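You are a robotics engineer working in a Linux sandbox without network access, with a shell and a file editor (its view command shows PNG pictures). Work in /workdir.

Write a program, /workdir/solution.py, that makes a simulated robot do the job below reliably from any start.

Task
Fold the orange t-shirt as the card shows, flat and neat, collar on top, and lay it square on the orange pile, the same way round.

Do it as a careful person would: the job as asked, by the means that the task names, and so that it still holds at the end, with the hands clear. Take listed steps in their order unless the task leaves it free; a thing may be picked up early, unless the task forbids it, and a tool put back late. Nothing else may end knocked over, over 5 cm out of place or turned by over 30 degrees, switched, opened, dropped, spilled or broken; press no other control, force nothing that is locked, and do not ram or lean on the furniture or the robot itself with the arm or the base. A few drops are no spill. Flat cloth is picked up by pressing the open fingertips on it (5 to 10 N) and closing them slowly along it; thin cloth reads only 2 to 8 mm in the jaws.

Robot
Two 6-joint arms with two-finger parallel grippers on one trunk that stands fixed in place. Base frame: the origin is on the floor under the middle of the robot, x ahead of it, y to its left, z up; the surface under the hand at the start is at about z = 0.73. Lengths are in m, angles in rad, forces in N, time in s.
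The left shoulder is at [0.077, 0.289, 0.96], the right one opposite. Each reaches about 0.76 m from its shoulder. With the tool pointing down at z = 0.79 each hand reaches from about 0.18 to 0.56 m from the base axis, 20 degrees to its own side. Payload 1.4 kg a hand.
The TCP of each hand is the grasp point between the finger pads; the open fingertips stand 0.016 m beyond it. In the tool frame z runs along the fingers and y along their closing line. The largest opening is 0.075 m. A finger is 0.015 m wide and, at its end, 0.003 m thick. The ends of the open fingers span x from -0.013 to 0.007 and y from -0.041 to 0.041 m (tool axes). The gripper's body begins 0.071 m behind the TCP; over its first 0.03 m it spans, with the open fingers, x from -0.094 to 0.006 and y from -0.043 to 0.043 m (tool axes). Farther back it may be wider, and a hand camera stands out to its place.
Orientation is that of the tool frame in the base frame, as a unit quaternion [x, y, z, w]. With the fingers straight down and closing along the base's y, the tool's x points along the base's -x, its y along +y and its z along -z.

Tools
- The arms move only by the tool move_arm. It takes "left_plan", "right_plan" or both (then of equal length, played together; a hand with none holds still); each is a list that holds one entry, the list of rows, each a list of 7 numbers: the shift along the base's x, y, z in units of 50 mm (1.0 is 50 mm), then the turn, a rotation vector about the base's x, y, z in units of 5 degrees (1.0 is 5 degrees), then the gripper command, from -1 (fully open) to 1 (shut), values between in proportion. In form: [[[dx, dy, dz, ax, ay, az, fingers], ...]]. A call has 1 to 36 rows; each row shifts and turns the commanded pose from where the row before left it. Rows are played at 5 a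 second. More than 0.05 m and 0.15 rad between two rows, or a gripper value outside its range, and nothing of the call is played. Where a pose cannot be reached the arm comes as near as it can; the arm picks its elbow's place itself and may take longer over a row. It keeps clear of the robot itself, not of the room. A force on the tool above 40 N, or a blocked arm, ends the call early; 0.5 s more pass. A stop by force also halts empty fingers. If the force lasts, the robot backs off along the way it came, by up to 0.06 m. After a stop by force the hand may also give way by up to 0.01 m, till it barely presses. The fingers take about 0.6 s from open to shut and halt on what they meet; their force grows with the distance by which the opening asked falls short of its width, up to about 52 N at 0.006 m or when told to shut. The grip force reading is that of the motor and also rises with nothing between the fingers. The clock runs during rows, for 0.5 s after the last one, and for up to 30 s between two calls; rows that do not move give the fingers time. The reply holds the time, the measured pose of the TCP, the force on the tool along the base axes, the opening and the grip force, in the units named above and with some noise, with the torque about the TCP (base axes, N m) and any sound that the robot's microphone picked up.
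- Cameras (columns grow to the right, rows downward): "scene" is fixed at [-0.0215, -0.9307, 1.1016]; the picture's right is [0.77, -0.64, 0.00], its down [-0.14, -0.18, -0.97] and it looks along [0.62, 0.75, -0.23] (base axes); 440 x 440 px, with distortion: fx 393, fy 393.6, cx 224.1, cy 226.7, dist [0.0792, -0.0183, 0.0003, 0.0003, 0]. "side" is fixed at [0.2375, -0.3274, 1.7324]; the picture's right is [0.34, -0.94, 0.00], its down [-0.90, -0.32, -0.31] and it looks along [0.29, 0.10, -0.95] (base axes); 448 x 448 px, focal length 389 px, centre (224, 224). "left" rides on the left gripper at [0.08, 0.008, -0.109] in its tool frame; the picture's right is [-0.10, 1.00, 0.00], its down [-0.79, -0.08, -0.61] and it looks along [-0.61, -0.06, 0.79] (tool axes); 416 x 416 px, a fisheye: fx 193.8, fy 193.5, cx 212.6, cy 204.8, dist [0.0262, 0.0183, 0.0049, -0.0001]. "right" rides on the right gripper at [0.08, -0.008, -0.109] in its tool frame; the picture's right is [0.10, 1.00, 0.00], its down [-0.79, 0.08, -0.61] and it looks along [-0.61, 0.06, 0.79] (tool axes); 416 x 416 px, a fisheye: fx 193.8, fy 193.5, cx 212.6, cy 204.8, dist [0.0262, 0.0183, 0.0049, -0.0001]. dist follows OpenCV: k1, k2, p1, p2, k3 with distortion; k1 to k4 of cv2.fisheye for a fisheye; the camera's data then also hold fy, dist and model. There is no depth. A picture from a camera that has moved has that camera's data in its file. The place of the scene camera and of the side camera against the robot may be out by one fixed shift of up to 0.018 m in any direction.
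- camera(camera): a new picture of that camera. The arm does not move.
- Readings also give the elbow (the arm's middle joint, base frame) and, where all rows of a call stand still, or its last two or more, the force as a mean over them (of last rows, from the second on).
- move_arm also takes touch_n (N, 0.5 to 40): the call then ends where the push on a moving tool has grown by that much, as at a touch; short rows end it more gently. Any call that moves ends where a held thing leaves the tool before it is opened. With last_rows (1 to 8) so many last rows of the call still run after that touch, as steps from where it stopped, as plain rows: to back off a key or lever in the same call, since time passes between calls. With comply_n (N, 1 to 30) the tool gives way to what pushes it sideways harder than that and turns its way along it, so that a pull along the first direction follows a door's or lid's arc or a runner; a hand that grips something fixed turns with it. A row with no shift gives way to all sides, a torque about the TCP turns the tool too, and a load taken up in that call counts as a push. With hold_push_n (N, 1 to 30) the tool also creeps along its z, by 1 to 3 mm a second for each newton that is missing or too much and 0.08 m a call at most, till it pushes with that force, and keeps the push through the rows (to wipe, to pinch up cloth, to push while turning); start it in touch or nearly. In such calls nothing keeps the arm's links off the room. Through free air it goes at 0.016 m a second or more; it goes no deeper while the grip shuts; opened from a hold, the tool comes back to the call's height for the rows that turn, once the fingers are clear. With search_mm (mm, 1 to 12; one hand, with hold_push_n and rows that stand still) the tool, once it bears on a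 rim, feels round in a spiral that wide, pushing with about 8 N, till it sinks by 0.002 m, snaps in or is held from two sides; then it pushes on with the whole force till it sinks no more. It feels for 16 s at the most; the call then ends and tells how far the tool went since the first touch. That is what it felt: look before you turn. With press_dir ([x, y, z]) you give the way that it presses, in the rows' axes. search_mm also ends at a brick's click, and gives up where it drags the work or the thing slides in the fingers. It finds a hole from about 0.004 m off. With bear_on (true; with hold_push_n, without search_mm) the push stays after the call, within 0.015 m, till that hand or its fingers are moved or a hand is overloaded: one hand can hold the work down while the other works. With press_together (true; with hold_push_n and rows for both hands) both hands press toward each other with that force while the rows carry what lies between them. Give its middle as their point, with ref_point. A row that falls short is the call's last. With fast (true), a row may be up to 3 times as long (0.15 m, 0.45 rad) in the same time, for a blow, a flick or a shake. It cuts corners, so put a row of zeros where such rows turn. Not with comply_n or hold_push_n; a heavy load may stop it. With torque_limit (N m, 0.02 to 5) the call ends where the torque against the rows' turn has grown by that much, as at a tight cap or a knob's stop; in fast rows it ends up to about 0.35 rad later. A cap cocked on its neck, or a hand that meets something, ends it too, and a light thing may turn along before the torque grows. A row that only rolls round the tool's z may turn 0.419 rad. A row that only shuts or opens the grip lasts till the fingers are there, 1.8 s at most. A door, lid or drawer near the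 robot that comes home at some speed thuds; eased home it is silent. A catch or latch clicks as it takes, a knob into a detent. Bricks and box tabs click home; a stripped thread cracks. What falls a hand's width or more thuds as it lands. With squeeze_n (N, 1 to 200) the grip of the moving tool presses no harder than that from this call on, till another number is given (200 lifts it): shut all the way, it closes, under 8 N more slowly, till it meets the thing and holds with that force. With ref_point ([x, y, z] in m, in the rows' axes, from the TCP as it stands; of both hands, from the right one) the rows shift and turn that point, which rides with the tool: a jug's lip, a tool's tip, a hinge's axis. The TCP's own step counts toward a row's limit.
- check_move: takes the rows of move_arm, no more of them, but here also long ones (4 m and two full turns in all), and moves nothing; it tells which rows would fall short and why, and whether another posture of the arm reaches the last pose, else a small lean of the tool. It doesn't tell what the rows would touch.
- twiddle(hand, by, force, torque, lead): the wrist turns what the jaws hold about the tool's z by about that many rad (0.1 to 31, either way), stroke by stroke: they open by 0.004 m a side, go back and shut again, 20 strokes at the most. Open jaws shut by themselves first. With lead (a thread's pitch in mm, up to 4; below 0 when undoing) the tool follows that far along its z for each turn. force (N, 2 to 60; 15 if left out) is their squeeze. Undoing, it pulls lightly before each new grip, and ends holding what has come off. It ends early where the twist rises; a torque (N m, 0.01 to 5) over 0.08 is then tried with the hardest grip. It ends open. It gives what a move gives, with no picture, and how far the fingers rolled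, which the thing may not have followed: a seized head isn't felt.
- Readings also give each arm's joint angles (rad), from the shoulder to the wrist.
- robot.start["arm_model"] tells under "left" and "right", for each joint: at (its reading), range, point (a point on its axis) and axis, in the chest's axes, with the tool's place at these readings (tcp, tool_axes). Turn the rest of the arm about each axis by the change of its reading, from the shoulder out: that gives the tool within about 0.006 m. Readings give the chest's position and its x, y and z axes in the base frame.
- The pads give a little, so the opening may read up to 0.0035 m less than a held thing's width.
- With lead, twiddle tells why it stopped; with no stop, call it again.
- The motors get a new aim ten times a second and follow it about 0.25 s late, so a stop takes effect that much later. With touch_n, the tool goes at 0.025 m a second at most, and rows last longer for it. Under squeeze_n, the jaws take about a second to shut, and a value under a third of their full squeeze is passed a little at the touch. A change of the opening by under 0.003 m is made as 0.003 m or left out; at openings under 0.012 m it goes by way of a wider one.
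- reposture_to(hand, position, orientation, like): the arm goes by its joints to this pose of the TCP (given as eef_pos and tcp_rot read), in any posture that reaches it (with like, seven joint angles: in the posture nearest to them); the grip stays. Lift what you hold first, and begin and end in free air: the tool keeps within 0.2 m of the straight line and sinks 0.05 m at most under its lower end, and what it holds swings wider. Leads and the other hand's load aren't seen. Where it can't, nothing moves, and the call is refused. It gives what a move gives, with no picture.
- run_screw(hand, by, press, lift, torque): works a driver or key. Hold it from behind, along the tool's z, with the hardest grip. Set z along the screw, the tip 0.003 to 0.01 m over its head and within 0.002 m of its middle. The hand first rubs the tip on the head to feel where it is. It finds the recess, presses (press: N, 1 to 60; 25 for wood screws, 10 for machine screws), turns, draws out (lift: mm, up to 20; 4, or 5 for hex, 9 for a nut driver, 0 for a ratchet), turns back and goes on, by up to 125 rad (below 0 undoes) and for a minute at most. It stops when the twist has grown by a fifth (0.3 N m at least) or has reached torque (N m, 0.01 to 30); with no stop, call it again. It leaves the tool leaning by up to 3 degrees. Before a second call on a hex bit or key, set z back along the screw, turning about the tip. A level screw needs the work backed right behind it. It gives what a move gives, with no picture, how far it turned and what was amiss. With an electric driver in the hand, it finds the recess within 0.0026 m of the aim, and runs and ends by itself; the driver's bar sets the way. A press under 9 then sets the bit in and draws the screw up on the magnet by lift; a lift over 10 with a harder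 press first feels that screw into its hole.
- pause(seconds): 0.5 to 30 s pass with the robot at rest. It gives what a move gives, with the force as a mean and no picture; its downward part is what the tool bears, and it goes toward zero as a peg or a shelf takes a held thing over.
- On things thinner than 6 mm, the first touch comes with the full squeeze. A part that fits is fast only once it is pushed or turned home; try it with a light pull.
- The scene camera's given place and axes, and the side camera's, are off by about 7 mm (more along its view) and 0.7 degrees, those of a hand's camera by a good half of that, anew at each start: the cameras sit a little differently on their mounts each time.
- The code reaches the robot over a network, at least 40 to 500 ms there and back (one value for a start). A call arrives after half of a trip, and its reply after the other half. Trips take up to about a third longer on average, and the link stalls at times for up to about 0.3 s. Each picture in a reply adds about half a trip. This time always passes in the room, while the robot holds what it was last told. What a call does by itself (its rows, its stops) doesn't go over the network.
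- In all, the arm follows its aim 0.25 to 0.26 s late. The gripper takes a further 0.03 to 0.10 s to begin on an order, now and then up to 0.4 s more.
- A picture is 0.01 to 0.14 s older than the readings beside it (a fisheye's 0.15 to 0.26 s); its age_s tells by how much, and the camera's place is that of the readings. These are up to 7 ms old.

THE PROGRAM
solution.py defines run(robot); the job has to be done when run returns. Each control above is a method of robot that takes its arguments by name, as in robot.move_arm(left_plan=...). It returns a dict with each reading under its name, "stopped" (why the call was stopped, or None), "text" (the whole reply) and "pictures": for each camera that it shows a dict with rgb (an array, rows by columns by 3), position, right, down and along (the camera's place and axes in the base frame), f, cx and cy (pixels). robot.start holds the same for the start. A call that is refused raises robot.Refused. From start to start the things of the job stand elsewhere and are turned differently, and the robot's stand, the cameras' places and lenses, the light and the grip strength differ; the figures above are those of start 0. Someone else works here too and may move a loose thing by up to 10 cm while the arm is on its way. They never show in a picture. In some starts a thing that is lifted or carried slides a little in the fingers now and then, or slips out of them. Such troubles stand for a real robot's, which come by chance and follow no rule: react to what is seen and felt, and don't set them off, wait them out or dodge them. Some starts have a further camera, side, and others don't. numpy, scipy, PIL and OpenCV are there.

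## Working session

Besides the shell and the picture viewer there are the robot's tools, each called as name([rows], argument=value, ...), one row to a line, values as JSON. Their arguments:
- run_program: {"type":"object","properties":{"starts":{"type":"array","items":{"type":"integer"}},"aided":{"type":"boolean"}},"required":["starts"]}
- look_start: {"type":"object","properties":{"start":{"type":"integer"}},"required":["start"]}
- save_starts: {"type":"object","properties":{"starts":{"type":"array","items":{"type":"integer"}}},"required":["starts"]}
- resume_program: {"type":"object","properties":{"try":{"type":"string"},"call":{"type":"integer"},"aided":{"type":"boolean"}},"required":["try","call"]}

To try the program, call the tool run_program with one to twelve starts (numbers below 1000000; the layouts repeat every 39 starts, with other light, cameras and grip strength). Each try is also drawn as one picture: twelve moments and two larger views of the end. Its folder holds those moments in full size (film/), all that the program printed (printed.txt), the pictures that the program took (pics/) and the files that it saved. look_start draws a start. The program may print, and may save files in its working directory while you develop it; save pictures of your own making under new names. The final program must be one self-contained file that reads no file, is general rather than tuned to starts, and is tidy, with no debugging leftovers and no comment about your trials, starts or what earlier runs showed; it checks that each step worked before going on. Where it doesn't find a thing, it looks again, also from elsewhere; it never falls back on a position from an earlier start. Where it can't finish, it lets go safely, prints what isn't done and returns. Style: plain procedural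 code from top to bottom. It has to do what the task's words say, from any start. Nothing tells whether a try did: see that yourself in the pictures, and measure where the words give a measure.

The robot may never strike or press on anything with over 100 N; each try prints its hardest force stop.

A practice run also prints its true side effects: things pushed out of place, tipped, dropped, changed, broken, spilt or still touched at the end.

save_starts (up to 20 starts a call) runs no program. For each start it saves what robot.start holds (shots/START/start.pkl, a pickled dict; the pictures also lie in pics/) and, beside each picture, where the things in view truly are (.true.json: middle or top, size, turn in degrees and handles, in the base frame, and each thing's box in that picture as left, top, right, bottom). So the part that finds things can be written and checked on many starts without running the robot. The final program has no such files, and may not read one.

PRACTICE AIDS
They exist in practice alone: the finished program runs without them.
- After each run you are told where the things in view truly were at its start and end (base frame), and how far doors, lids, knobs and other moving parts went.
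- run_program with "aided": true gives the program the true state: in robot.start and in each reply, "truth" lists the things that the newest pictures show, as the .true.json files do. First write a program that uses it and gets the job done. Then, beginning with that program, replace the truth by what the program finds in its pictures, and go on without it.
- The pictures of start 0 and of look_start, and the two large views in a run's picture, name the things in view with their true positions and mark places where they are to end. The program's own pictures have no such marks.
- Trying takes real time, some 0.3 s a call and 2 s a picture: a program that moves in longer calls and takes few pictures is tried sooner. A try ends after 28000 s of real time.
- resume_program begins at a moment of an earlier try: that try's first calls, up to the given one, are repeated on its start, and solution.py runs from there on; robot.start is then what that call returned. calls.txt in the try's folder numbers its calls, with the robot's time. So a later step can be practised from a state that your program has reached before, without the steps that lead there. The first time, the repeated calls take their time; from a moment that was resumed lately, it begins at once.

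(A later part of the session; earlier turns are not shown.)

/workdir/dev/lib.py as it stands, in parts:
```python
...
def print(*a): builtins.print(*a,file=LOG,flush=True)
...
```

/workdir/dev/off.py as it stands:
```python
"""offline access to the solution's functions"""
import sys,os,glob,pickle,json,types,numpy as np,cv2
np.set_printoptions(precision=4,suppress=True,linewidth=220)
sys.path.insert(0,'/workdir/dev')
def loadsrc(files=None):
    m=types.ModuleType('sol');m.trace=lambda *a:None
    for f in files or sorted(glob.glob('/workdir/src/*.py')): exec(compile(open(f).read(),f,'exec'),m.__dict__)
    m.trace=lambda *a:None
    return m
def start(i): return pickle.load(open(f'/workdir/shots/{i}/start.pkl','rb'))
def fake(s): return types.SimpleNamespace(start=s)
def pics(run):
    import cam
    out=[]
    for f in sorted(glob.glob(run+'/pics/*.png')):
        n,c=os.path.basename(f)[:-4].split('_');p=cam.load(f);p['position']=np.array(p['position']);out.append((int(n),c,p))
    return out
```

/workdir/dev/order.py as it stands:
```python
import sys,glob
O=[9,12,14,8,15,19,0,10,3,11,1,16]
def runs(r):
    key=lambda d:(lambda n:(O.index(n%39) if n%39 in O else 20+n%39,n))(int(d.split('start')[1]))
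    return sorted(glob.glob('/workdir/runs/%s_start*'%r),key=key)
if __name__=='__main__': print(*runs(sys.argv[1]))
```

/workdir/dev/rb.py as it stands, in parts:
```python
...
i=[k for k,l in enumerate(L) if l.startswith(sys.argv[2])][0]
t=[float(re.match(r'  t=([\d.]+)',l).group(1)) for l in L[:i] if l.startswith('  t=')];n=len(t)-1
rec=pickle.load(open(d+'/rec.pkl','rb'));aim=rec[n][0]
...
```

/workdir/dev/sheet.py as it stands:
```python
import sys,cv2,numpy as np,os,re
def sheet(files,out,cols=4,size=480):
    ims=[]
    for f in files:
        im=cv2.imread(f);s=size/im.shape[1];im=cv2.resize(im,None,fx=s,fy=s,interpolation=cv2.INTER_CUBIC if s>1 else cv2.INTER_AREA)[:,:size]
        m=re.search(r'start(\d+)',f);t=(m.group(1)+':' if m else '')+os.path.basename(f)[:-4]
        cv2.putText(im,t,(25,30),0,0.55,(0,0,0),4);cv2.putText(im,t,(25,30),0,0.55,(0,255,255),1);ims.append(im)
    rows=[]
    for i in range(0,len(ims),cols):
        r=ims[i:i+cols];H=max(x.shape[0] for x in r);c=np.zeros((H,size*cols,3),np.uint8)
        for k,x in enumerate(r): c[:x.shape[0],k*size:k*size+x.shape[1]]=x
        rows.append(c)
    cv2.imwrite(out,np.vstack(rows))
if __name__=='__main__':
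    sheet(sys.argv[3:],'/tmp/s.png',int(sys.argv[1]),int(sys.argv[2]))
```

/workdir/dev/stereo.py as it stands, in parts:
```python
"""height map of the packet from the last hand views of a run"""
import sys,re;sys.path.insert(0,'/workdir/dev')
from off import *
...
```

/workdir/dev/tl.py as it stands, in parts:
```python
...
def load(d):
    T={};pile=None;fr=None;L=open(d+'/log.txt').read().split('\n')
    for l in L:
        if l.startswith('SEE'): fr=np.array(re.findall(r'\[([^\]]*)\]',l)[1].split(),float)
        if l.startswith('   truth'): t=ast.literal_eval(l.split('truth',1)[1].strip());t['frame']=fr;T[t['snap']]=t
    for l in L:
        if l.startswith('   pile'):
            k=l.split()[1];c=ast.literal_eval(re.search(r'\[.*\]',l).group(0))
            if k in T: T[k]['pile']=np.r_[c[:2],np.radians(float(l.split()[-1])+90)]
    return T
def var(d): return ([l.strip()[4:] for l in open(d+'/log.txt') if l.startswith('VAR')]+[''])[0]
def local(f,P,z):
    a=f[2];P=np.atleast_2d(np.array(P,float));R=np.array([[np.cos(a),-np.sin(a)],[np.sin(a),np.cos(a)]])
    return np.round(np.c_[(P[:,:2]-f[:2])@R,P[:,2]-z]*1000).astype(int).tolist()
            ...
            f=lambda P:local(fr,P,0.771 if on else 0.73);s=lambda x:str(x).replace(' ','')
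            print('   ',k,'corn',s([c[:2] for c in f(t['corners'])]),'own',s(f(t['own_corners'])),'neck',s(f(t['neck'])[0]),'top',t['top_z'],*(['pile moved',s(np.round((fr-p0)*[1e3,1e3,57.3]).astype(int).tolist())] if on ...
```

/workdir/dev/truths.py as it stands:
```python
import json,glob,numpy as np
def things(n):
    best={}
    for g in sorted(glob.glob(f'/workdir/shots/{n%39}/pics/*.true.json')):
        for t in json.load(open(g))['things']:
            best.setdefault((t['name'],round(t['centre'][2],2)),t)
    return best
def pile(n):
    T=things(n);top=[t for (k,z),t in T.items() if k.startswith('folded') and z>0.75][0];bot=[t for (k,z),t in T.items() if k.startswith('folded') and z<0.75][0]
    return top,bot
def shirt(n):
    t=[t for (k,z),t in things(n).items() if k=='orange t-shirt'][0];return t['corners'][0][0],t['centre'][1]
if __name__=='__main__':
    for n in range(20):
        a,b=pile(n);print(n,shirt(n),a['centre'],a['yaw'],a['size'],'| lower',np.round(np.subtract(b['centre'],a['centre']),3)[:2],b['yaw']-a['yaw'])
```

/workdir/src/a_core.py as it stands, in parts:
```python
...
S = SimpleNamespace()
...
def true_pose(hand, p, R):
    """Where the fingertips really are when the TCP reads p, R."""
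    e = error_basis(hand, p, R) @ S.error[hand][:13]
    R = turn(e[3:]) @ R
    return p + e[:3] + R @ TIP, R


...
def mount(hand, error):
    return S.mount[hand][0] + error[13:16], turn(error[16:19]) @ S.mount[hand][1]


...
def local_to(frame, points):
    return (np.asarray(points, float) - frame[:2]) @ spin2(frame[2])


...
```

```bash
cd /workdir && awk '/STEP turn_over/{f=1} f' runs/022_start87/log.txt | grep -v "^   truth" | cut -c1-190 | head -60
```

```text
STEP turn_over_onto_pile
  t=173.7 w=1069 l [0.3844 0.132  0.9704] err[-1  3  0] F[ 3 -2  2] w0.0751 g0 r [ 0.3829 -0.2517  0.968 ] err[-2 -1 -2] F[-4 -1 -3] w0.0751 g0 
  spot [ 0.39  -0.06   0.384] cover 0.86
SEE round guess [ 0.3851 -0.061   0.1047] found [ 0.3935 -0.06    0.4173]
   pile round [0.367, -0.432, 0.761] -65.0
  t=175.8 w=1076 l [0.3559 0.2532 0.9488] err[-4  3 -1] F[3 0 2] w0.0751 g0 
  t=179.9 w=1079 r [ 0.4461 -0.4168  0.9851] err[-2 -3  0] F[-6  1 -3] w0.0751 g0 
  t=184.1 w=1084 r [ 0.3846 -0.4746  0.982 ] err[-3  0 -3] F[ 4 -4  2] w0.0751 g0 
  spot [ 0.37   -0.43    0.4189] cover 0.66
PILE [ 0.3666 -0.4321  0.4026]
  t=186.6 w=1089 r [ 0.3226 -0.1672  0.934 ] err[-7 -1  4] F[2 0 2] w0.0751 g0 
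  t=189.8 w=1092 l [ 0.2666 -0.029   0.8135] err[-3  2 -3] F[-2  3  0] w0.0572 g0 r [ 0.3274 -0.1672  0.8138] err[-2 -1 -3] F[-1  1  2] w0.0570 g0 
AGREE turn_over_onto_pile 0.998
  t=191.8 w=1106 l [ 0.2684 -0.0259  0.7472] err[-1  5 -3] F[0 1 3] w0.0572 g0 r [ 0.327  -0.1663  0.7477] err[-2  0 -2] F[0 0 1] w0.0570 g0 
  t=192.8 w=1116 l [ 0.2699 -0.0329  0.7504] err[ 1 -2  0] F[-1  3  2] w0.0572 g0 
  t=194.4 w=1132 l [ 0.2739 -0.0377  0.7411] err[ 5 -7  4] F[-2  2 12] w0.0572 g0 r [ 0.3253 -0.167   0.7362] err[-4 -1 -1] F[-3 -1 13] w0.0570 g0 
  t=198.6 w=1185 l [ 0.283  -0.0408  0.7431] err[ 14 -10   6] F[ 1  1 10] w0.0027 g14 r [ 0.3357 -0.1598  0.739 ] err[6 6 2] F[-1  0  9] w0.0065 g29 
  t=200.4 w=1210 l [ 0.2816 -0.0399  0.7575] err[-1  1 -4] F[ 0  0 -4] w0.0027 g15 r [ 0.3373 -0.1628  0.7531] err[ 2 -3 -4] F[ 0  0 -2] w0.0062 g27 
  t=202.4 w=1233 l [ 0.2854 -0.0449  0.7882] err[ 2 -4  5] F[ 0  0 -1] w0.0578 g0 r [ 0.343  -0.1616  0.7794] err[ 7 -2  0] F[ 0  0 -2] w0.0583 g0 
AGAIN turn_over_onto_pile the fingers did not get hold of the cloth
  t=208.1 w=1239 l [0.3891 0.1335 0.9662] err[-4  3 -4] F[-5  1 -3] w0.0726 g0 r [ 0.3914 -0.2549  0.967 ] err[-2 -5 -3] F[ 0  1 -2] w0.0732 g0 
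  spot [ 0.4    -0.06    0.4173] cover 0.83
SEE round guess [ 0.3935 -0.06    0.4173] found [ 0.3957 -0.0647  0.4469]
   pile round [0.367, -0.432, 0.761] -65.0
  t=210.3 w=1247 l [0.3536 0.2559 0.9456] err[-6  6 -4] F[3 1 1] w0.0726 g0 
  t=214.4 w=1249 r [ 0.4246 -0.4356  0.9848] err[-2 -4  0] F[-7  2 -3] w0.0732 g0 
  t=218.6 w=1254 r [ 0.3649 -0.4957  0.9789] err[-2 -4 -6] F[ 4 -4  2] w0.0732 g0 
  spot [ 0.37   -0.43    0.4189] cover 0.65
PILE [ 0.3667 -0.4325  0.4016]
  t=221.1 w=1257 r [ 0.3308 -0.1741  0.9274] err[-4 -5 -3] F[1 0 1] w0.0732 g0 
  t=223.8 w=1260 l [ 0.2688 -0.0406  0.8146] err[-6  2 -2] F[-2  4  2] w0.0597 g0 r [ 0.3337 -0.1711  0.812 ] err[-1 -2 -5] F[ 0 -1  2] w0.0583 g0 
AGREE turn_over_onto_pile 0.989
  t=225.7 w=1270 l [ 0.2702 -0.0366  0.7452] err[-4  6 -5] F[0 0 4] w0.0597 g0 r [ 0.3311 -0.1736  0.7473] err[-4 -5 -3] F[0 1 2] w0.0583 g0 
  t=226.8 w=1280 l [ 0.274  -0.0411  0.7486] err[-1  1 -1] F[-1  3  1] w0.0597 g0 r [ 0.336  -0.1713  0.7484] err[ 1 -3 -2] F[-3 -1  2] w0.0583 g0 
  t=228.4 w=1296 l [ 0.2764 -0.0447  0.7406] err[ 2 -2  4] F[-4  5 16] w0.0597 g0 r [ 0.3359 -0.1721  0.7363] err[ 1 -3 -1] F[ 1 -1 12] w0.0581 g0 
  t=241.4 w=1460 l [ 0.2891 -0.0498  0.7429] err[14 -7  6] F[-1  2 10] w0.0051 g50 r [ 0.347  -0.1647  0.7378] err[12  4  1] F[ 0  1 11] w0.0073 g22 
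  t=243.2 w=1496 l [ 0.2886 -0.0494  0.7573] err[ 0  0 -4] F[-1 -1 -3] w0.0051 g50 r [ 0.3485 -0.1658  0.7542] err[ 2 -1 -2] F[ 1 -1 -2] w0.0067 g20 
PINCH turn_over_onto_pile ['0.0051', '0.0067']
  t=252.7 w=1596 l [ 0.2224 -0.4226  1.0032] err[  0   4 -10] F[-1  2  2] w0.0051 g50 r [ 0.2768 -0.5532  0.9949] err[ 1 -2 -4] F[-3  6 -4] w0.0067 g20 
  t=253.8 w=1605 l [ 0.2226 -0.4235  0.9979] err[  0   3 -15] F[-3 10 -1] w0.0051 g50 r [ 0.2747 -0.5522  0.9954] err[-1 -2 -4] F[-3  4 -3] w0.0067 g19 
HOLD turn_over_onto_pile ['0.0051', '0.0067']
   pile carry [0.367, -0.432, 0.761] -65.0
  t=258.1 w=1663 l [ 0.4105 -0.3525  0.8051] err[-7 -8 11] F[-6  8  4] w0.0051 g50 r [ 0.4497 -0.477   0.7921] err[-7 -3 -2] F[-4  2  2] w0.0067 g19 
   pile laid [0.367, -0.432, 0.761] -65.0
  t=261.5 w=1712 l [ 0.4706 -0.3123  0.8423] err[ -2   3 -11] F[ 2 -2 -2] w0.0502 g0 r [ 0.5118 -0.4496  0.8467] err[ -3   0 -11] F[ 3 -1  0] w0.0497 g0 
  t=265.2 w=1717 l [0.3584 0.1991 0.9668] err[-2 -1 -3] F[ 4 -1  1] w0.0502 g0 
  t=268.0 w=1720 r [ 0.3803 -0.4373  0.935 ] err[ 0 -1 -2] F[ 3 -2  2] w0.0745 g0 
  t=270.0 w=1723 r [ 0.4679 -0.4024  0.9187] err[-1  0 -4] F[-8  0 -2] w0.0745 g0 
  t=272.3 w=1727 r [ 0.5462 -0.5231  0.924 ] err[ 3 -8 -4] F[-4  2  0] w0.0745 g0 
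  t=274.5 w=1731 r [ 0.4266 -0.5325  0.9202] err[-4 -4 -4] F[ 0 -1 -1] w0.0745 g0 
  t=276.3 w=1734 r [ 0.4348 -0.4619  0.9074] err[-3  2 -7] F[ 4 -2  0] w0.0745 g0 
   pile end0 [0.367, -0.431, 0.761] -65.0
  t=286.2 w=1786 r [ 0.4777 -0.3382  0.8382] err[ 5 -3 -3] F[ 0 -1 -2] w0.0475 g0 
   pile end1 [0.367, -0.431, 0.761] -65.0
  t=300.3 w=1879 r [ 0.3293 -0.544   0.8271] err[ 2 -8 -4] F[ 0  1 -3] w0.0446 g0 
  t=313.0 w=1935 r [ 0.3915 -0.5169  0.8304] err[ 3 -7 -1] F[-1  1 -2] w0.0446 g0 
  t=315.6 w=1938 r [ 0.3795 -0.4386  0.9343] err[-1 -3 -3] F[ 3 -1  1] w0.0751 g0 
  t=317.6 w=1941 r [ 0.466  -0.4026  0.9211] err[-3  0 -2] F[-8  1 -1] w0.0751 g0 
  t=319.9 w=1944 r [ 0.543  -0.524   0.9232] err[ 0 -9 -5] F[-8  3 -2] w0.0751 g0 
  t=322.3 w=1947 r [ 0.4281 -0.5346  0.9198] err[-2 -6 -4] F[ 2 -2  0] w0.0751 g0 
```

```bash
cd /workdir && awk '/STEP turn_round/{f=1} /STEP turn_over/{f=0} f' runs/022_start87/log.txt | grep -v "^   truth" | cut -c1-220; ls runs/022_start87/film; cat runs/022_start87/printed.txt; grep -l "force on\|stopped" runs/022*/log.txt; python3 - <<'EOF'
import pickle,re
for n in (92,97,89):
    R=pickle.load(open(f'/workdir/runs/022_start{n}/rec.pkl','rb'))
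    print(n,[ (r['time'],r['stopped']) for a,r in R if r['stopped']])
EOF
head -3 runs/022_start97/calls.txt; grep -i "stop" runs/022_start{92,97,89}/calls.txt
```

```text
STEP turn_round
  t=142.2 w=843 l [0.4972 0.1951 0.9704] err[-3 -1  0] F[ 0  1 -2] w0.0748 g0 r [ 0.4968 -0.1852  0.973 ] err[-3 -1  3] F[-2  0 -1] w0.0745 g0 
  spot [0.62   0.     0.0155] cover 0.89
SEE packet guess [0.602  0.0059 0.0155] found [0.6167 0.0051 0.0213]
   pile packet [0.391, -0.419, 0.761] -77.0
  t=145.8 w=850 l [0.5408 0.0759 0.8166] err[-2  3 -3] F[-2  0  1] w0.0000 g38 r [ 0.6728 -0.0651  0.8238] err[ 2 -2  4] F[-8 -2  1] w0.0000 g39 
AGREE turn_round 0.993
  t=147.7 w=859 l [0.5436 0.0726 0.7537] err[ 1 -1  1] F[1 0 2] w0.0000 g39 r [ 0.6681 -0.0634  0.7491] err[-2  0 -4] F[ 0 -1  2] w0.0000 g38 
  t=148.8 w=867 r [ 0.6696 -0.0633  0.7502] err[-1  0 -3] F[1 0 1] w0.0000 g39 
  t=150.2 w=881 l [0.5428 0.073  0.7427] err[0 0 3] F[-2  1  9] w0.0000 g38 r [ 0.6719 -0.0629  0.7404] err[1 1 0] F[-2  0  7] w0.0000 g38 
  t=155.4 w=940 l [0.4644 0.0167 0.744 ] err[-11   9   4] F[ 4 -2  7] w0.0000 g39 r [ 0.3512 -0.1277  0.7407] err[6 0 1] F[4 0 1] w0.0000 g39 
  t=156.9 w=955 l [0.4594 0.0676 0.8019] err[-5  1 -8] F[ 5 -4 -1] w0.0000 g39 r [ 0.3534 -0.1804  0.808 ] err[ 2 -3 -2] F[ 3  0 -1] w0.0000 g38 
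  t=160.8 w=959 l [0.3453 0.0118 0.819 ] err[-1  3 -1] F[ 4 -3  0] w0.0000 g39 r [ 0.4696 -0.1299  0.8211] err[-4 -2  1] F[-7 -2  0] w0.0000 g38 
  t=162.4 w=967 l [0.3449 0.0103 0.7515] err[-1  2 -2] F[1 0 2] w0.0000 g39 r [ 0.4697 -0.1296  0.7512] err[-4 -1 -2] F[-1 -1  4] w0.0000 g39 
  t=163.4 w=978 r [ 0.4722 -0.1308  0.7509] err[-2 -2 -2] F[-1 -1  2] w0.0000 g39 
  t=164.8 w=996 l [0.3465 0.0081 0.7422] err[0 0 2] F[-1  1 10] w0.0000 g39 r [ 0.4726 -0.1309  0.7399] err[-1 -3  0] F[-1  0  7] w0.0000 g39 
  t=169.0 w=1051 l [0.449  0.0113 0.7439] err[-12   5   4] F[ 4 -3  8] w0.0000 g38 r [ 0.3329 -0.127   0.7397] err[ 4 -1  0] F[3 0 1] w0.0000 g39 
  t=170.4 w=1066 l [0.4447 0.0578 0.8031] err[-4 -4 -7] F[ 4 -5 -1] w0.0000 g39 r [ 0.337  -0.1762  0.8108] err[4 1 1] F[ 2  0 -2] w0.0000 g39 
00_0s.png
01_28s.png
02_46s.png
03_70s.png
04_92s.png
05_113s.png
06_127s.png
07_165s.png
08_194s.png
09_241s.png
10_277s.png
11_327s.png
92 []
97 []
89 []
1 1.7 s move_arm
2 1.9 s camera
3 2.2 s camera
```

```bash
cd /workdir && python3 dev/sheet.py 3 600 runs/022_start87/v12_packet_scene.jpg runs/022_start87/film/07_165s.png runs/022_start87/v14_round_scene.jpg; grep -c . runs/022_start87/calls.txt; awk '$2>141 && $2<175' runs/022_start87/calls.txt; ls runs/022_start87/pics | awk -F_ '$1>85 && $1<112' | grep png | tr '\n' ' '
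```

```text
184
89 142.2 s move_arm
90 142.4 s camera
91 142.5 s camera
92 142.9 s camera
93 145.8 s move_arm
94 145.9 s camera
95 146.1 s camera
96 147.7 s move_arm
97 148.8 s move_arm
98 150.2 s move_arm
99 155.4 s move_arm
100 156.9 s move_arm
101 160.8 s move_arm
102 162.4 s move_arm
103 163.4 s move_arm
104 164.8 s move_arm
105 169.0 s move_arm
106 170.4 s move_arm
107 173.7 s move_arm
108 173.8 s camera
109 173.9 s camera
110 174.3 s camera
092_left.png 094_right.png 095_scene.png 097_left.png 098_right.png 109_left.png 110_right.png 111_scene.png 
```

View /tmp/s.png

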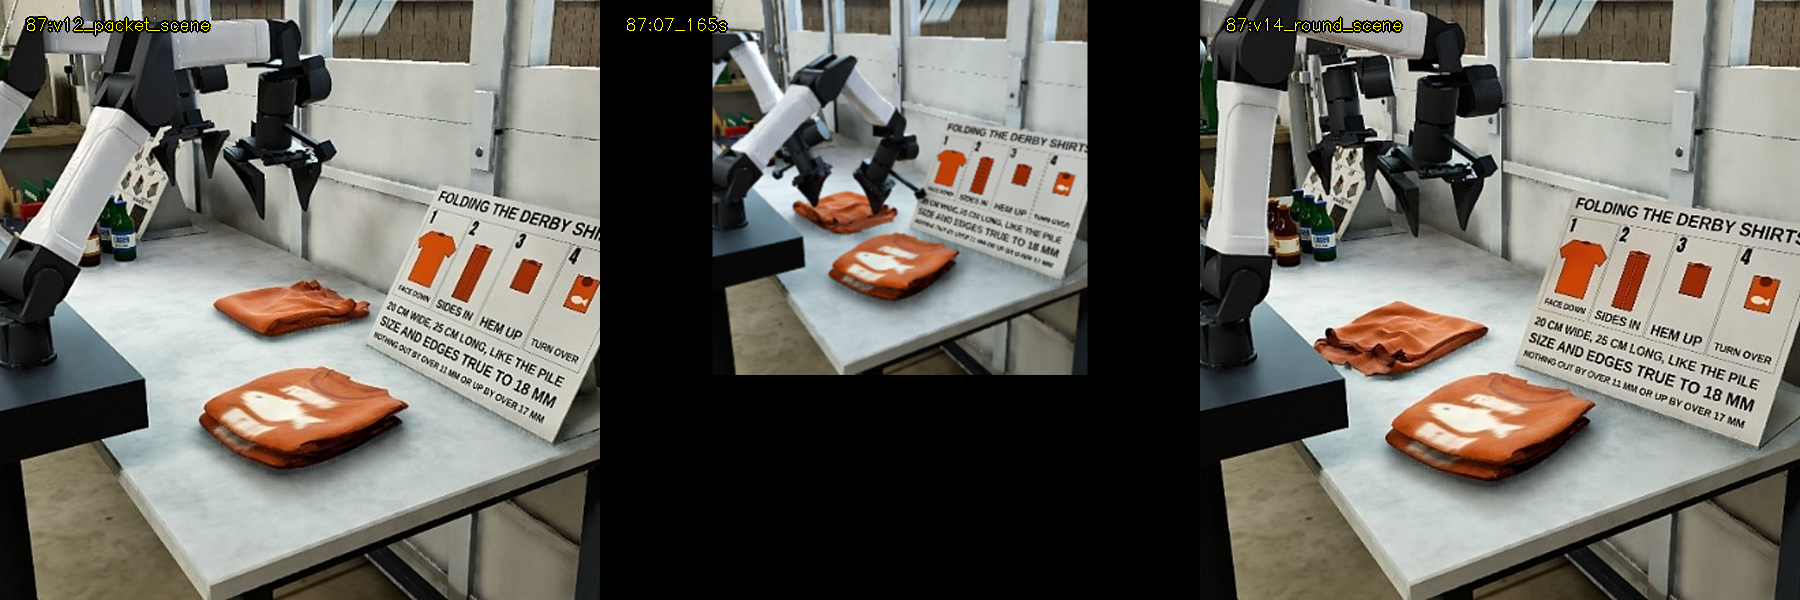

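```bash
cd /workdir && python3 - <<'EOF'
import cv2,numpy as np
d='runs/022_start87/'
a=cv2.imread(d+'pics/095_scene.png');b=cv2.imread(d+'film/07_165s.png');c=cv2.imread(d+'pics/111_scene.png');e=cv2.imread(d+'film/06_127s.png');f=cv2.imread(d+'film/08_194s.png')
print(a.shape,b.shape)
def crop(im):
    if im.shape[1]!=im.shape[0]:
        o=(im.shape[1]-im.shape[0])//2;im=im[:,o:o+im.shape[0]]
    im=cv2.resize(im,(440,440));return cv2.resize(im[150:400,80:330],None,fx=2.4,fy=2.4,interpolation=cv2.INTER_CUBIC)
cv2.imwrite('/tmp/a.png',np.hstack([crop(x) for x in(e,b,f)]))
EOF
python3 - <<'EOF'
import sys;sys.path.insert(0,'/workdir/dev')
from stereo import *
from scipy.spatial.transform import Rotation as Rot
for n in (87,89,86,81):
    d=f'/workdir/runs/022_start{n}';m,_=load(d);R=pickle.load(open(d+'/rec.pkl','rb'))
    L=open(d+'/log.txt').read().split('\n');i=L.index('STEP turn_round');j=L.index('STEP turn_over_onto_pile')
    ts=[float(re.match(r'  t=([\d.]+)',l).group(1)) for l in L[i:j] if l.startswith('  t=')]
    t=truths.pile(n)[0];fr=np.r_[t['centre'][:2],np.radians(t['yaw']+90)];print(n)
    for a,r in R:
        if round(r['time'],1) in ts:
            tip,Q=m.true_pose('right',np.array(r['right_eef_pos']),Rot.from_quat(r['right_tcp_rot']).as_matrix());cam=tip+Q@(m.S.mount['right'][0]-m.TIP)
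            if tip[2]<0.745: print('  ',r['time'],tip,'lean %.0f'%np.degrees(np.arccos(-Q[2,2])),'cam',cam,'in pile',m.local_to(fr,cam[:2]))
EOF
```

```text
(440, 440, 3) (400, 640, 3)
87
   150.2 [ 0.6719 -0.0629  0.7404] lean 46 cam [ 0.701 -0.195  0.8  ] in pile [0.3525 0.1485]
   155.4 [ 0.3512 -0.1277  0.7407] lean 31 cam [ 0.2429 -0.2016  0.809 ] in pile [-0.0954  0.2451]
   164.8 [ 0.4726 -0.1309  0.7399] lean 29 cam [ 0.5396 -0.2406  0.8129] in pile [0.1849 0.1404]
   169.0 [ 0.3329 -0.127   0.7397] lean 30 cam [ 0.2235 -0.1979  0.8094] in pile [-0.1135  0.2531]
89
   171.6 [0.669  0.0033 0.7424] lean 51 cam [ 0.6923 -0.1317  0.7981] in pile [0.2767 0.1316]
   176.8 [ 0.3526 -0.0879  0.7403] lean 31 cam [ 0.2447 -0.161   0.8101] in pile [-0.1672  0.1961]
   187.2 [ 0.4743 -0.0903  0.7408] lean 29 cam [ 0.5409 -0.2     0.8141] in pile [0.1145 0.0963]
   191.4 [ 0.3357 -0.0903  0.7389] lean 30 cam [ 0.2275 -0.1618  0.81  ] in pile [-0.1841  0.1988]
86
   187.2 [ 0.6651 -0.0215  0.7423] lean 51 cam [ 0.6889 -0.1562  0.7977] in pile [0.3343 0.1079]
   192.7 [ 0.3538 -0.1169  0.742 ] lean 31 cam [ 0.2447 -0.1889  0.8106] in pile [-0.1033  0.1914]
   202.5 [ 0.4724 -0.1181  0.7417] lean 29 cam [ 0.5402 -0.2272  0.8143] in pile [0.1722 0.0778]
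   207.0 [ 0.3374 -0.1187  0.7409] lean 31 cam [ 0.2267 -0.1877  0.8099] in pile [-0.1204  0.1972]
81
   160.9 [0.6588 0.0071 0.7389] lean 46 cam [ 0.6886 -0.1248  0.7986] in pile [0.3039 0.1593]
   166.7 [ 0.3525 -0.0207  0.7402] lean 31 cam [ 0.2435 -0.0926  0.8092] in pile [-0.1423  0.1525]
   176.2 [ 0.4706 -0.0234  0.7378] lean 29 cam [ 0.5383 -0.1329  0.8103] in pile [0.1549 0.1381]
   180.6 [ 0.3357 -0.0229  0.7381] lean 30 cam [ 0.2295 -0.0978  0.8083] in pile [-0.1559  0.1462]
```

View /tmp/a.png

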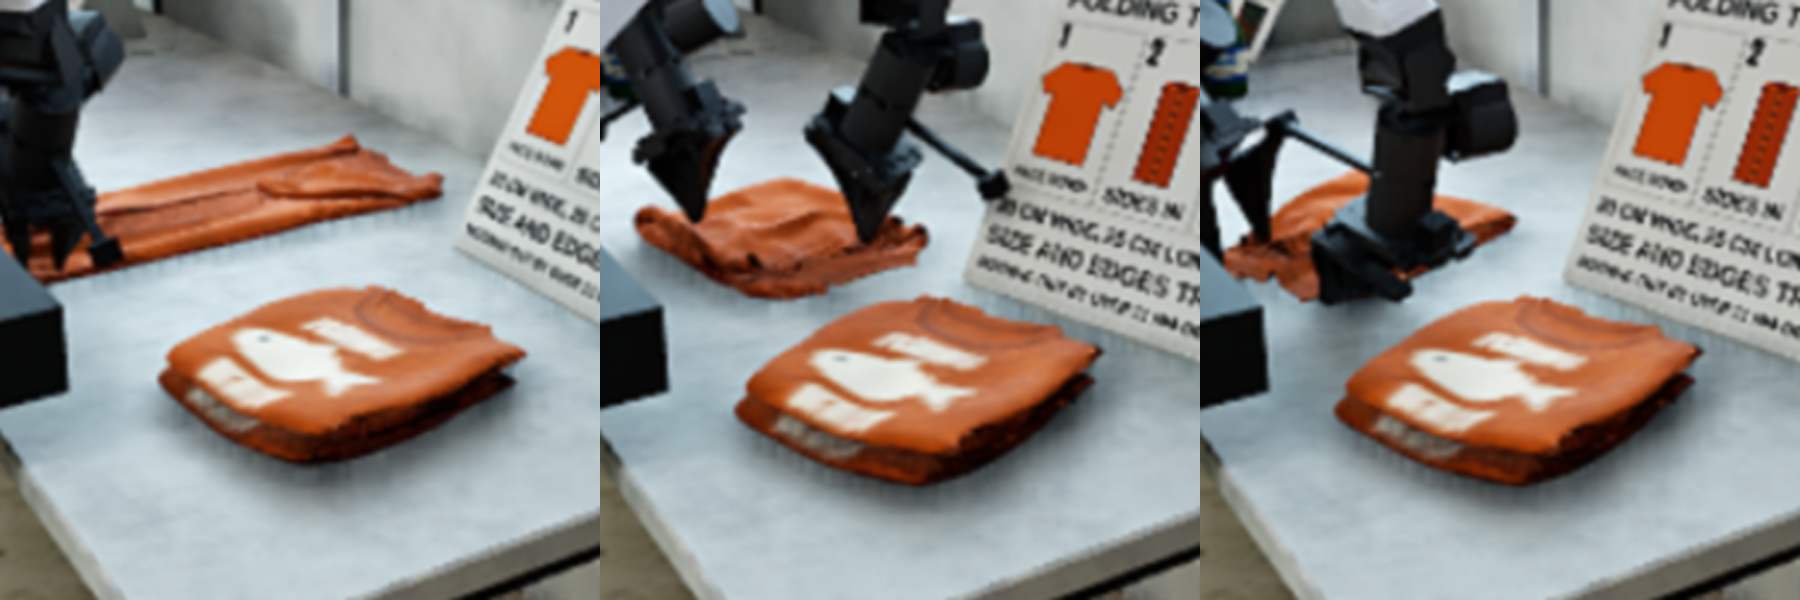

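```bash
cd /workdir && python3 - <<'EOF'
import sys;sys.path.insert(0,'/workdir/dev')
import truths,numpy as np
for n in range(20):
    T=truths.things(n);c=[t for (k,z),t in T.items() if 'card' in k]
    h,c0=truths.shirt(n)
    for t in c:
        a=np.radians(t['yaw']);L=max(t['size'][:2])
        print(n,h,c0,t['centre'],t['yaw'],t['size'],'left end',np.round(np.array(t['centre'][:2])-L/2*np.array([np.cos(a),np.sin(a)]),3))
EOF
```

```text
(no output)
```

```bash
cd /workdir && grep -l "card" shots/*/pics/*.true.json start0/pics/*.json 2>/dev/null | head; ls runs/022_start87/pics | head -5; python3 - <<'EOF'
import json,glob
for d in ('022_start87','014_start9'):
  last=None
  for f in sorted(glob.glob(f'/workdir/runs/{d}/pics/*.true.json')):
    for t in json.load(open(f))['things']:
        if 'card' in t['name']:
            k=(t['centre'],t['yaw'],t['size'])
            if k!=last: print(f[-28:],k)
            last=k
EOF
python3 dev/sheet.py 4 440 runs/022_start87/v0[2468]*scene.jpg runs/022_start87/v1[024]*scene.jpg shots/9/pics/*scene.png
```

```text
000_left.json
000_left.png
000_right.json
000_right.png
000_scene.json
```

View /tmp/s.png

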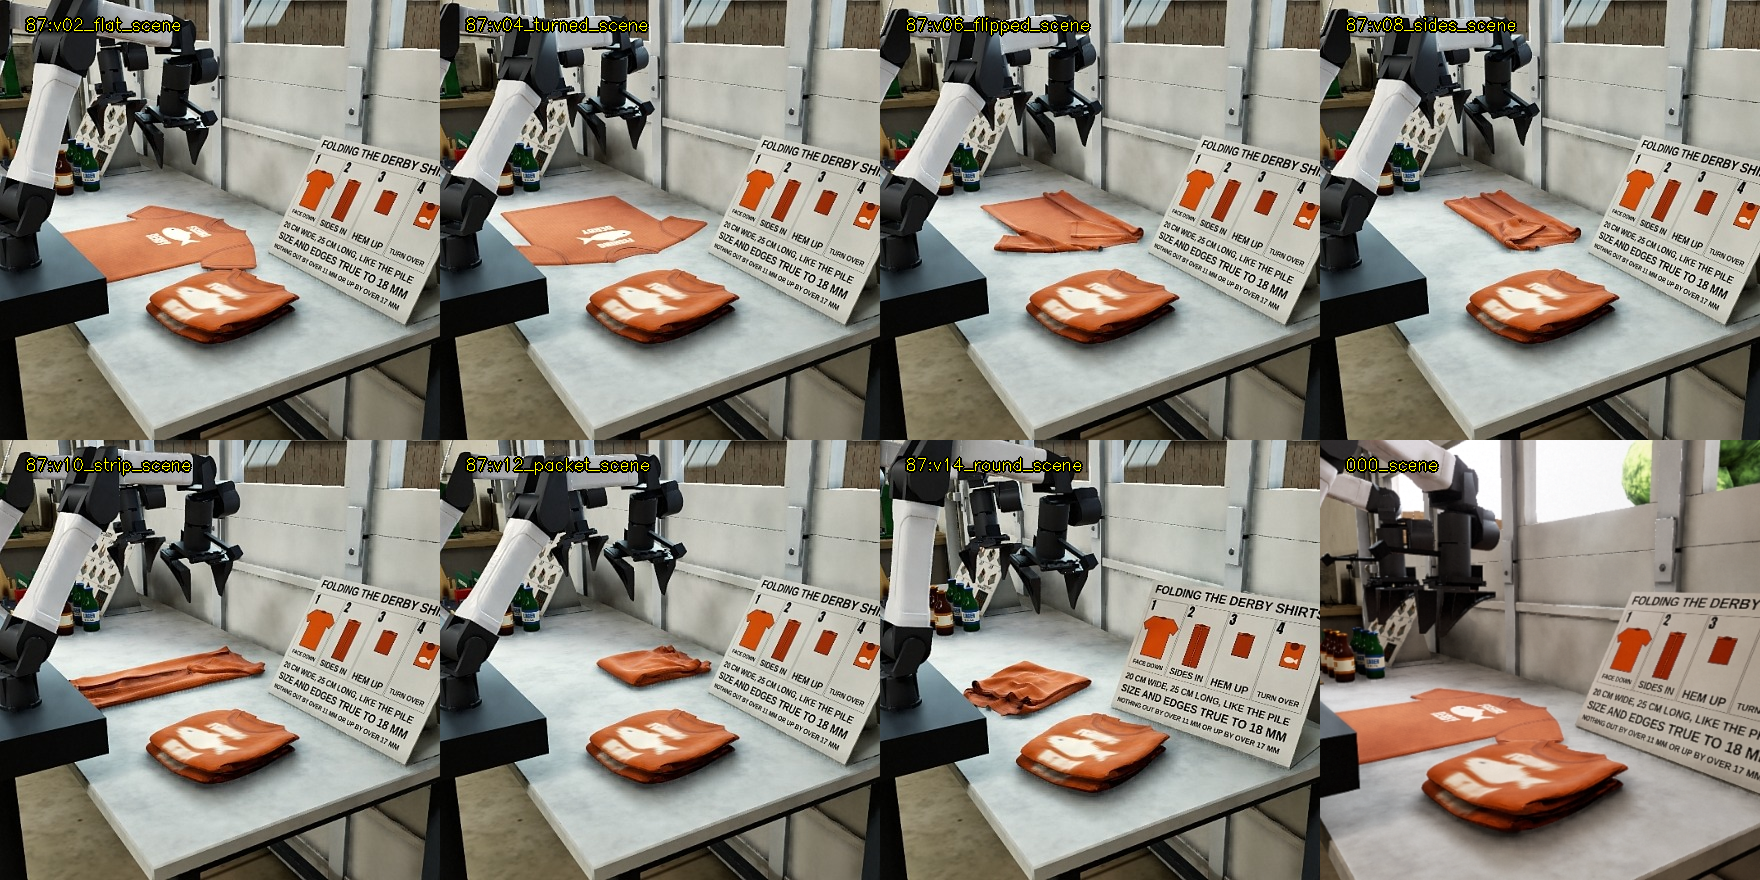

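```bash
cd /workdir && python3 - <<'EOF'
import sys;sys.path.insert(0,'/workdir/dev')
from tl import *
s=lambda x:str(x).replace(' ','')
for d in order.runs('022'):
    T={}
    fr=None
    for l in open(d+'/log.txt'):
        if l.startswith('SEE'): fr=np.array(re.findall(r'\[([^\]]*)\]',l)[1].split(),float)
        if l.startswith('   truth'):
            t=ast.literal_eval(l.split('truth',1)[1].strip());t['frame']=fr;T.setdefault(t['snap'],t)
    print(d[-2:],var(d))
    for k in('strip','packet','round'):
        t=T[k];f=t['frame']+[0,0,np.pi*(k=='round')]
        print('   %-6s'%k,'own',s(local(f,t['own_corners'],.73)),'neck',s(local(f,t['neck'],.73)[0]),'corn',s([c[:2] for c in local(f,t['corners'],.73)]),t['top_z'])
EOF
python3 - <<'EOF'
import sys;sys.path.insert(0,'/workdir/dev')
from stereo import *
import order
from scipy.spatial.transform import Rotation as Rot
for d in order.runs('022'):
    m,n=load(d);R=pickle.load(open(d+'/rec.pkl','rb'))
    L=open(d+'/log.txt').read().split('\n');j=L.index('STEP turn_over_onto_pile')
    ts=[float(re.match(r'  t=([\d.]+)',l).group(1)) for l in L[j:] if l.startswith('  t=')][:12]
    t=truths.pile(n)[0];fr=np.r_[t['centre'][:2],np.radians(t['yaw']+90)]
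    for a,r in R:
        if round(r['time'],1) in ts:
            tip,Q=m.true_pose('right',np.array(r['right_eef_pos']),Rot.from_quat(r['right_tcp_rot']).as_matrix());B=tip+(np.array([[-0.094,-0.043,-0.071],[-0.094,0.043,-0.071]])-m.TIP)@Q.T
            if tip[2]<0.742 and r['right_grip_width']>0.03: print(n,r['time'],tip,'lean %.0f'%np.degrees(np.arccos(-Q[2,2])),'body z',B[:,2],'in pile',m.local_to(fr,B[:,:2]).ravel())
EOF
```

```text
87 flip 0 drift 0 open 0.058 pat 0
   strip  own [[5,-45,12],[13,11,18],[394,-65,5],[385,30,22]] neck [479,-4,2] corn [[3,-102],[464,-100],[473,88],[8,90]] 0.757
   packet own [[86,-57,13],[85,15,11],[41,-65,5],[36,29,14]] neck [125,-4,2] corn [[-121,-102],[111,-100],[119,89],[-124,101]] 0.772
   round  own [[89,-53,7],[84,14,11],[44,-62,5],[36,31,15]] neck [126,-1,11] corn [[120,86],[-124,99],[-115,-97],[115,-95]] 0.767
90 flip 1 drift 0 open 0.066 pat 0
   strip  own [[12,-29,14],[12,40,8],[396,-58,6],[402,52,16]] neck [488,-4,2] corn [[6,-87],[472,-104],[482,88],[13,101]] 0.755
   packet own [[89,-39,12],[86,40,19],[36,-56,5],[41,53,10]] neck [126,-4,2] corn [[-111,-101],[112,-104],[121,89],[-122,100]] 0.774
   round  own [[88,-44,7],[78,39,11],[34,-61,5],[39,48,9]] neck [125,-8,2] corn [[118,84],[-125,92],[-114,-105],[110,-108]] 0.769
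92 flip 2 drift 0 open 0.058 pat 4
   strip  own [[9,-67,12],[18,28,8],[389,-55,6],[334,-14,22]] neck [484,-3,2] corn [[494,-62],[476,83],[12,105],[2,-99]] 0.778
   packet own [[83,-61,8],[69,28,18],[39,-59,5],[-16,-25,19]] neck [128,0,2] corn [[107,-99],[116,86],[-131,104],[-110,-125]] 0.773
   round  own [[84,-55,6],[75,27,21],[38,-53,5],[-12,-16,20]] neck [134,4,2] corn [[131,74],[-118,118],[-110,-110],[108,-92]] 0.768
86 flip 0 drift 0.8 open 0.066 pat 4
   strip  own [[18,-25,16],[15,21,8],[401,-57,7],[397,46,14]] neck [486,-5,2] corn [[8,-89],[467,-100],[481,90],[12,89]] 0.757
   packet own [[83,-45,11],[92,26,14],[40,-53,5],[33,49,9]] neck [122,2,2] corn [[-110,-105],[108,-95],[112,96],[-122,104]] 0.776
   round  own [[81,-50,8],[88,12,7],[39,-61,5],[32,40,9]] neck [122,-8,8] corn [[112,84],[-121,95],[-111,-105],[109,-100]] 0.767
93 flip 1 drift 0.8 open 0.058 pat 0
   strip  own [[7,-50,14],[24,9,16],[406,-54,5],[386,55,21]] neck [489,-4,2] corn [[6,-99],[479,-98],[485,89],[16,82]] 0.756
   packet own [[84,-39,11],[74,21,23],[52,-54,5],[35,55,9]] neck [134,-3,2] corn [[-119,-104],[125,-97],[130,91],[-116,104]] 0.776
   round  own [[85,-45,10],[75,16,14],[52,-57,5],[35,51,9]] neck [136,-8,2] corn [[134,84],[-118,101],[-117,-105],[126,-101]] 0.766
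97 flip 2 drift 0.8 open 0.066 pat 0
   strip  own [[10,-73,13],[10,11,14],[390,-29,5],[391,17,28]] neck [483,19,2] corn [[7,-98],[444,-106],[474,96],[7,86]] 0.763
   packet own [[85,-65,33],[63,28,32],[34,-39,5],[33,13,21]] neck [124,11,2] corn [[-119,-99],[89,-116],[117,92],[-123,102]] 0.782
   round  own [[93,-65,17],[68,24,29],[34,-38,5],[34,5,26]] neck [126,9,10] corn [[118,82],[-123,91],[-111,-106],[94,-111]] 0.785
78 flip 0 drift 0 open 0.058 pat 4
   strip  own [[8,-34,16],[14,17,18],[398,-62,6],[397,-43,33]] neck [484,-5,2] corn [[4,-93],[472,-93],[480,87],[12,92]] 0.772
   packet own [[80,-26,15],[89,23,13],[38,-65,7],[47,-43,13]] neck [124,-9,2] corn [[112,-97],[120,84],[-124,102],[-123,-99]] 0.77
   round  own [[82,-37,14],[91,10,13],[39,-75,5],[47,-52,13]] neck [127,-21,2] corn [[125,70],[-123,90],[-121,-108],[114,-108]] 0.767
88 flip 1 drift 0 open 0.066 pat 4
   strip  own [[8,-48,20],[17,16,18],[399,-67,5],[386,42,21]] neck [486,-9,2] corn [[5,-91],[473,-101],[482,85],[14,92]] 0.755
   packet own [[76,-46,10],[86,12,13],[41,-64,5],[29,43,13]] neck [126,-6,2] corn [[115,-97],[121,88],[-121,95],[-124,-107]] 0.772
   round  own [[81,-40,10],[90,14,9],[44,-60,5],[35,50,12]] neck [132,-3,2] corn [[129,89],[-116,102],[-117,-98],[120,-91]] 0.766
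81 flip 2 drift 0 open 0.058 pat 0
   strip  own [[5,-57,11],[12,16,18],[398,-56,5],[389,37,31]] neck [486,-4,2] corn [[4,-96],[467,-105],[478,83],[12,90]] 0.763
   packet own [[87,-59,16],[83,31,37],[40,-57,5],[27,37,19]] neck [125,-2,2] corn [[-120,-109],[111,-102],[114,85],[-125,94]] 0.775
   round  own [[92,-50,9],[90,47,20],[45,-47,5],[36,48,18]] neck [130,6,2] corn [[123,92],[-120,105],[-110,-101],[116,-92]] 0.772
89 flip 0 drift 0.8 open 0.066 pat 0
   strip  own [[11,-45,10],[15,19,12],[394,-70,5],[384,55,14]] neck [483,-11,2] corn [[4,-98],[463,-106],[481,84],[11,99]] 0.757
   packet own [[84,-48,16],[87,32,13],[37,-61,5],[27,63,9]] neck [127,0,2] corn [[-120,-99],[107,-96],[121,94],[-113,103]] 0.773
   round  own [[82,-59,13],[84,19,11],[36,-70,5],[26,57,9]] neck [126,-10,2] corn [[122,82],[-111,91],[-119,-104],[112,-98]] 0.766
79 flip 1 drift 0.8 open 0.058 pat 4
   strip  own [[7,-47,13],[13,12,17],[396,-64,6],[391,49,21]] neck [482,-4,2] corn [[6,-98],[471,-105],[474,92],[11,85]] 0.756
   packet own [[74,-42,11],[59,47,9],[44,-65,5],[40,48,9]] neck [128,-3,2] corn [[-119,-110],[118,-105],[119,94],[-121,94]] 0.768
   round  own [[78,-38,10],[63,53,9],[46,-59,5],[45,54,9]] neck [133,1,2] corn [[125,99],[-119,99],[-116,-100],[121,-100]] 0.766
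94 flip 2 drift 0.8 open 0.066 pat 4
   strip  own [[12,-37,13],[7,55,18],[385,-49,5],[388,37,17]] neck [479,18,2] corn [[2,-95],[458,-102],[472,108],[4,110]] 0.752
   packet own [[84,-47,17],[90,34,17],[33,-53,5],[37,34,13]] neck [126,14,2] corn [[-122,-101],[107,-106],[119,106],[-112,109]] 0.771
   round  own [[83,-62,12],[86,20,17],[30,-68,5],[34,19,13]] neck [123,1,2] corn [[115,91],[-119,93],[-123,-113],[106,-117]] 0.771
87 194.4 [ 0.3253 -0.167   0.7362] lean 17 body z [0.788  0.7958] in pile [-0.0317  0.1356  0.0524  0.1521]
90 190.4 [ 0.3229 -0.1677  0.7371] lean 17 body z [0.7902 0.7983] in pile [0.0059 0.0777 0.086  0.1081]
92 185.9 [ 0.3285 -0.1695  0.7382] lean 17 body z [0.7914 0.7996] in pile [0.0321 0.085  0.1158 0.1031]
86 237.3 [ 0.3363 -0.1621  0.7376] lean 17 body z [0.7907 0.7987] in pile [-0.0349  0.0699  0.0494  0.0849]
93 197.3 [ 0.3041 -0.1705  0.7373] lean 17 body z [0.7906 0.7986] in pile [-0.0108  0.0754  0.0718  0.0981]
97 206.9 [ 0.3337 -0.1688  0.7378] lean 17 body z [0.7909 0.7986] in pile [-0.0125  0.1066  0.0655  0.142 ]
78 231.7 [ 0.3287 -0.171   0.7376] lean 17 body z [0.7906 0.7994] in pile [-0.0112  0.1199  0.0686  0.1507]
88 224.8 [ 0.3384 -0.1641  0.7386] lean 18 body z [0.7898 0.7974] in pile [-0.0165  0.1877  0.0666  0.2085]
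81 205.1 [ 0.3216 -0.0709  0.7342] lean 16 body z [0.7882 0.7954] in pile [-0.0516  0.0557  0.0234  0.0972]
89 220.1 [ 0.3221 -0.1321  0.7363] lean 17 body z [0.7895 0.7971] in pile [-0.114   0.085  -0.0294  0.0987]
79 203.5 [ 0.3122 -0.1716  0.7367] lean 17 body z [0.79   0.7982] in pile [0.019  0.1598 0.1045 0.1615]
```

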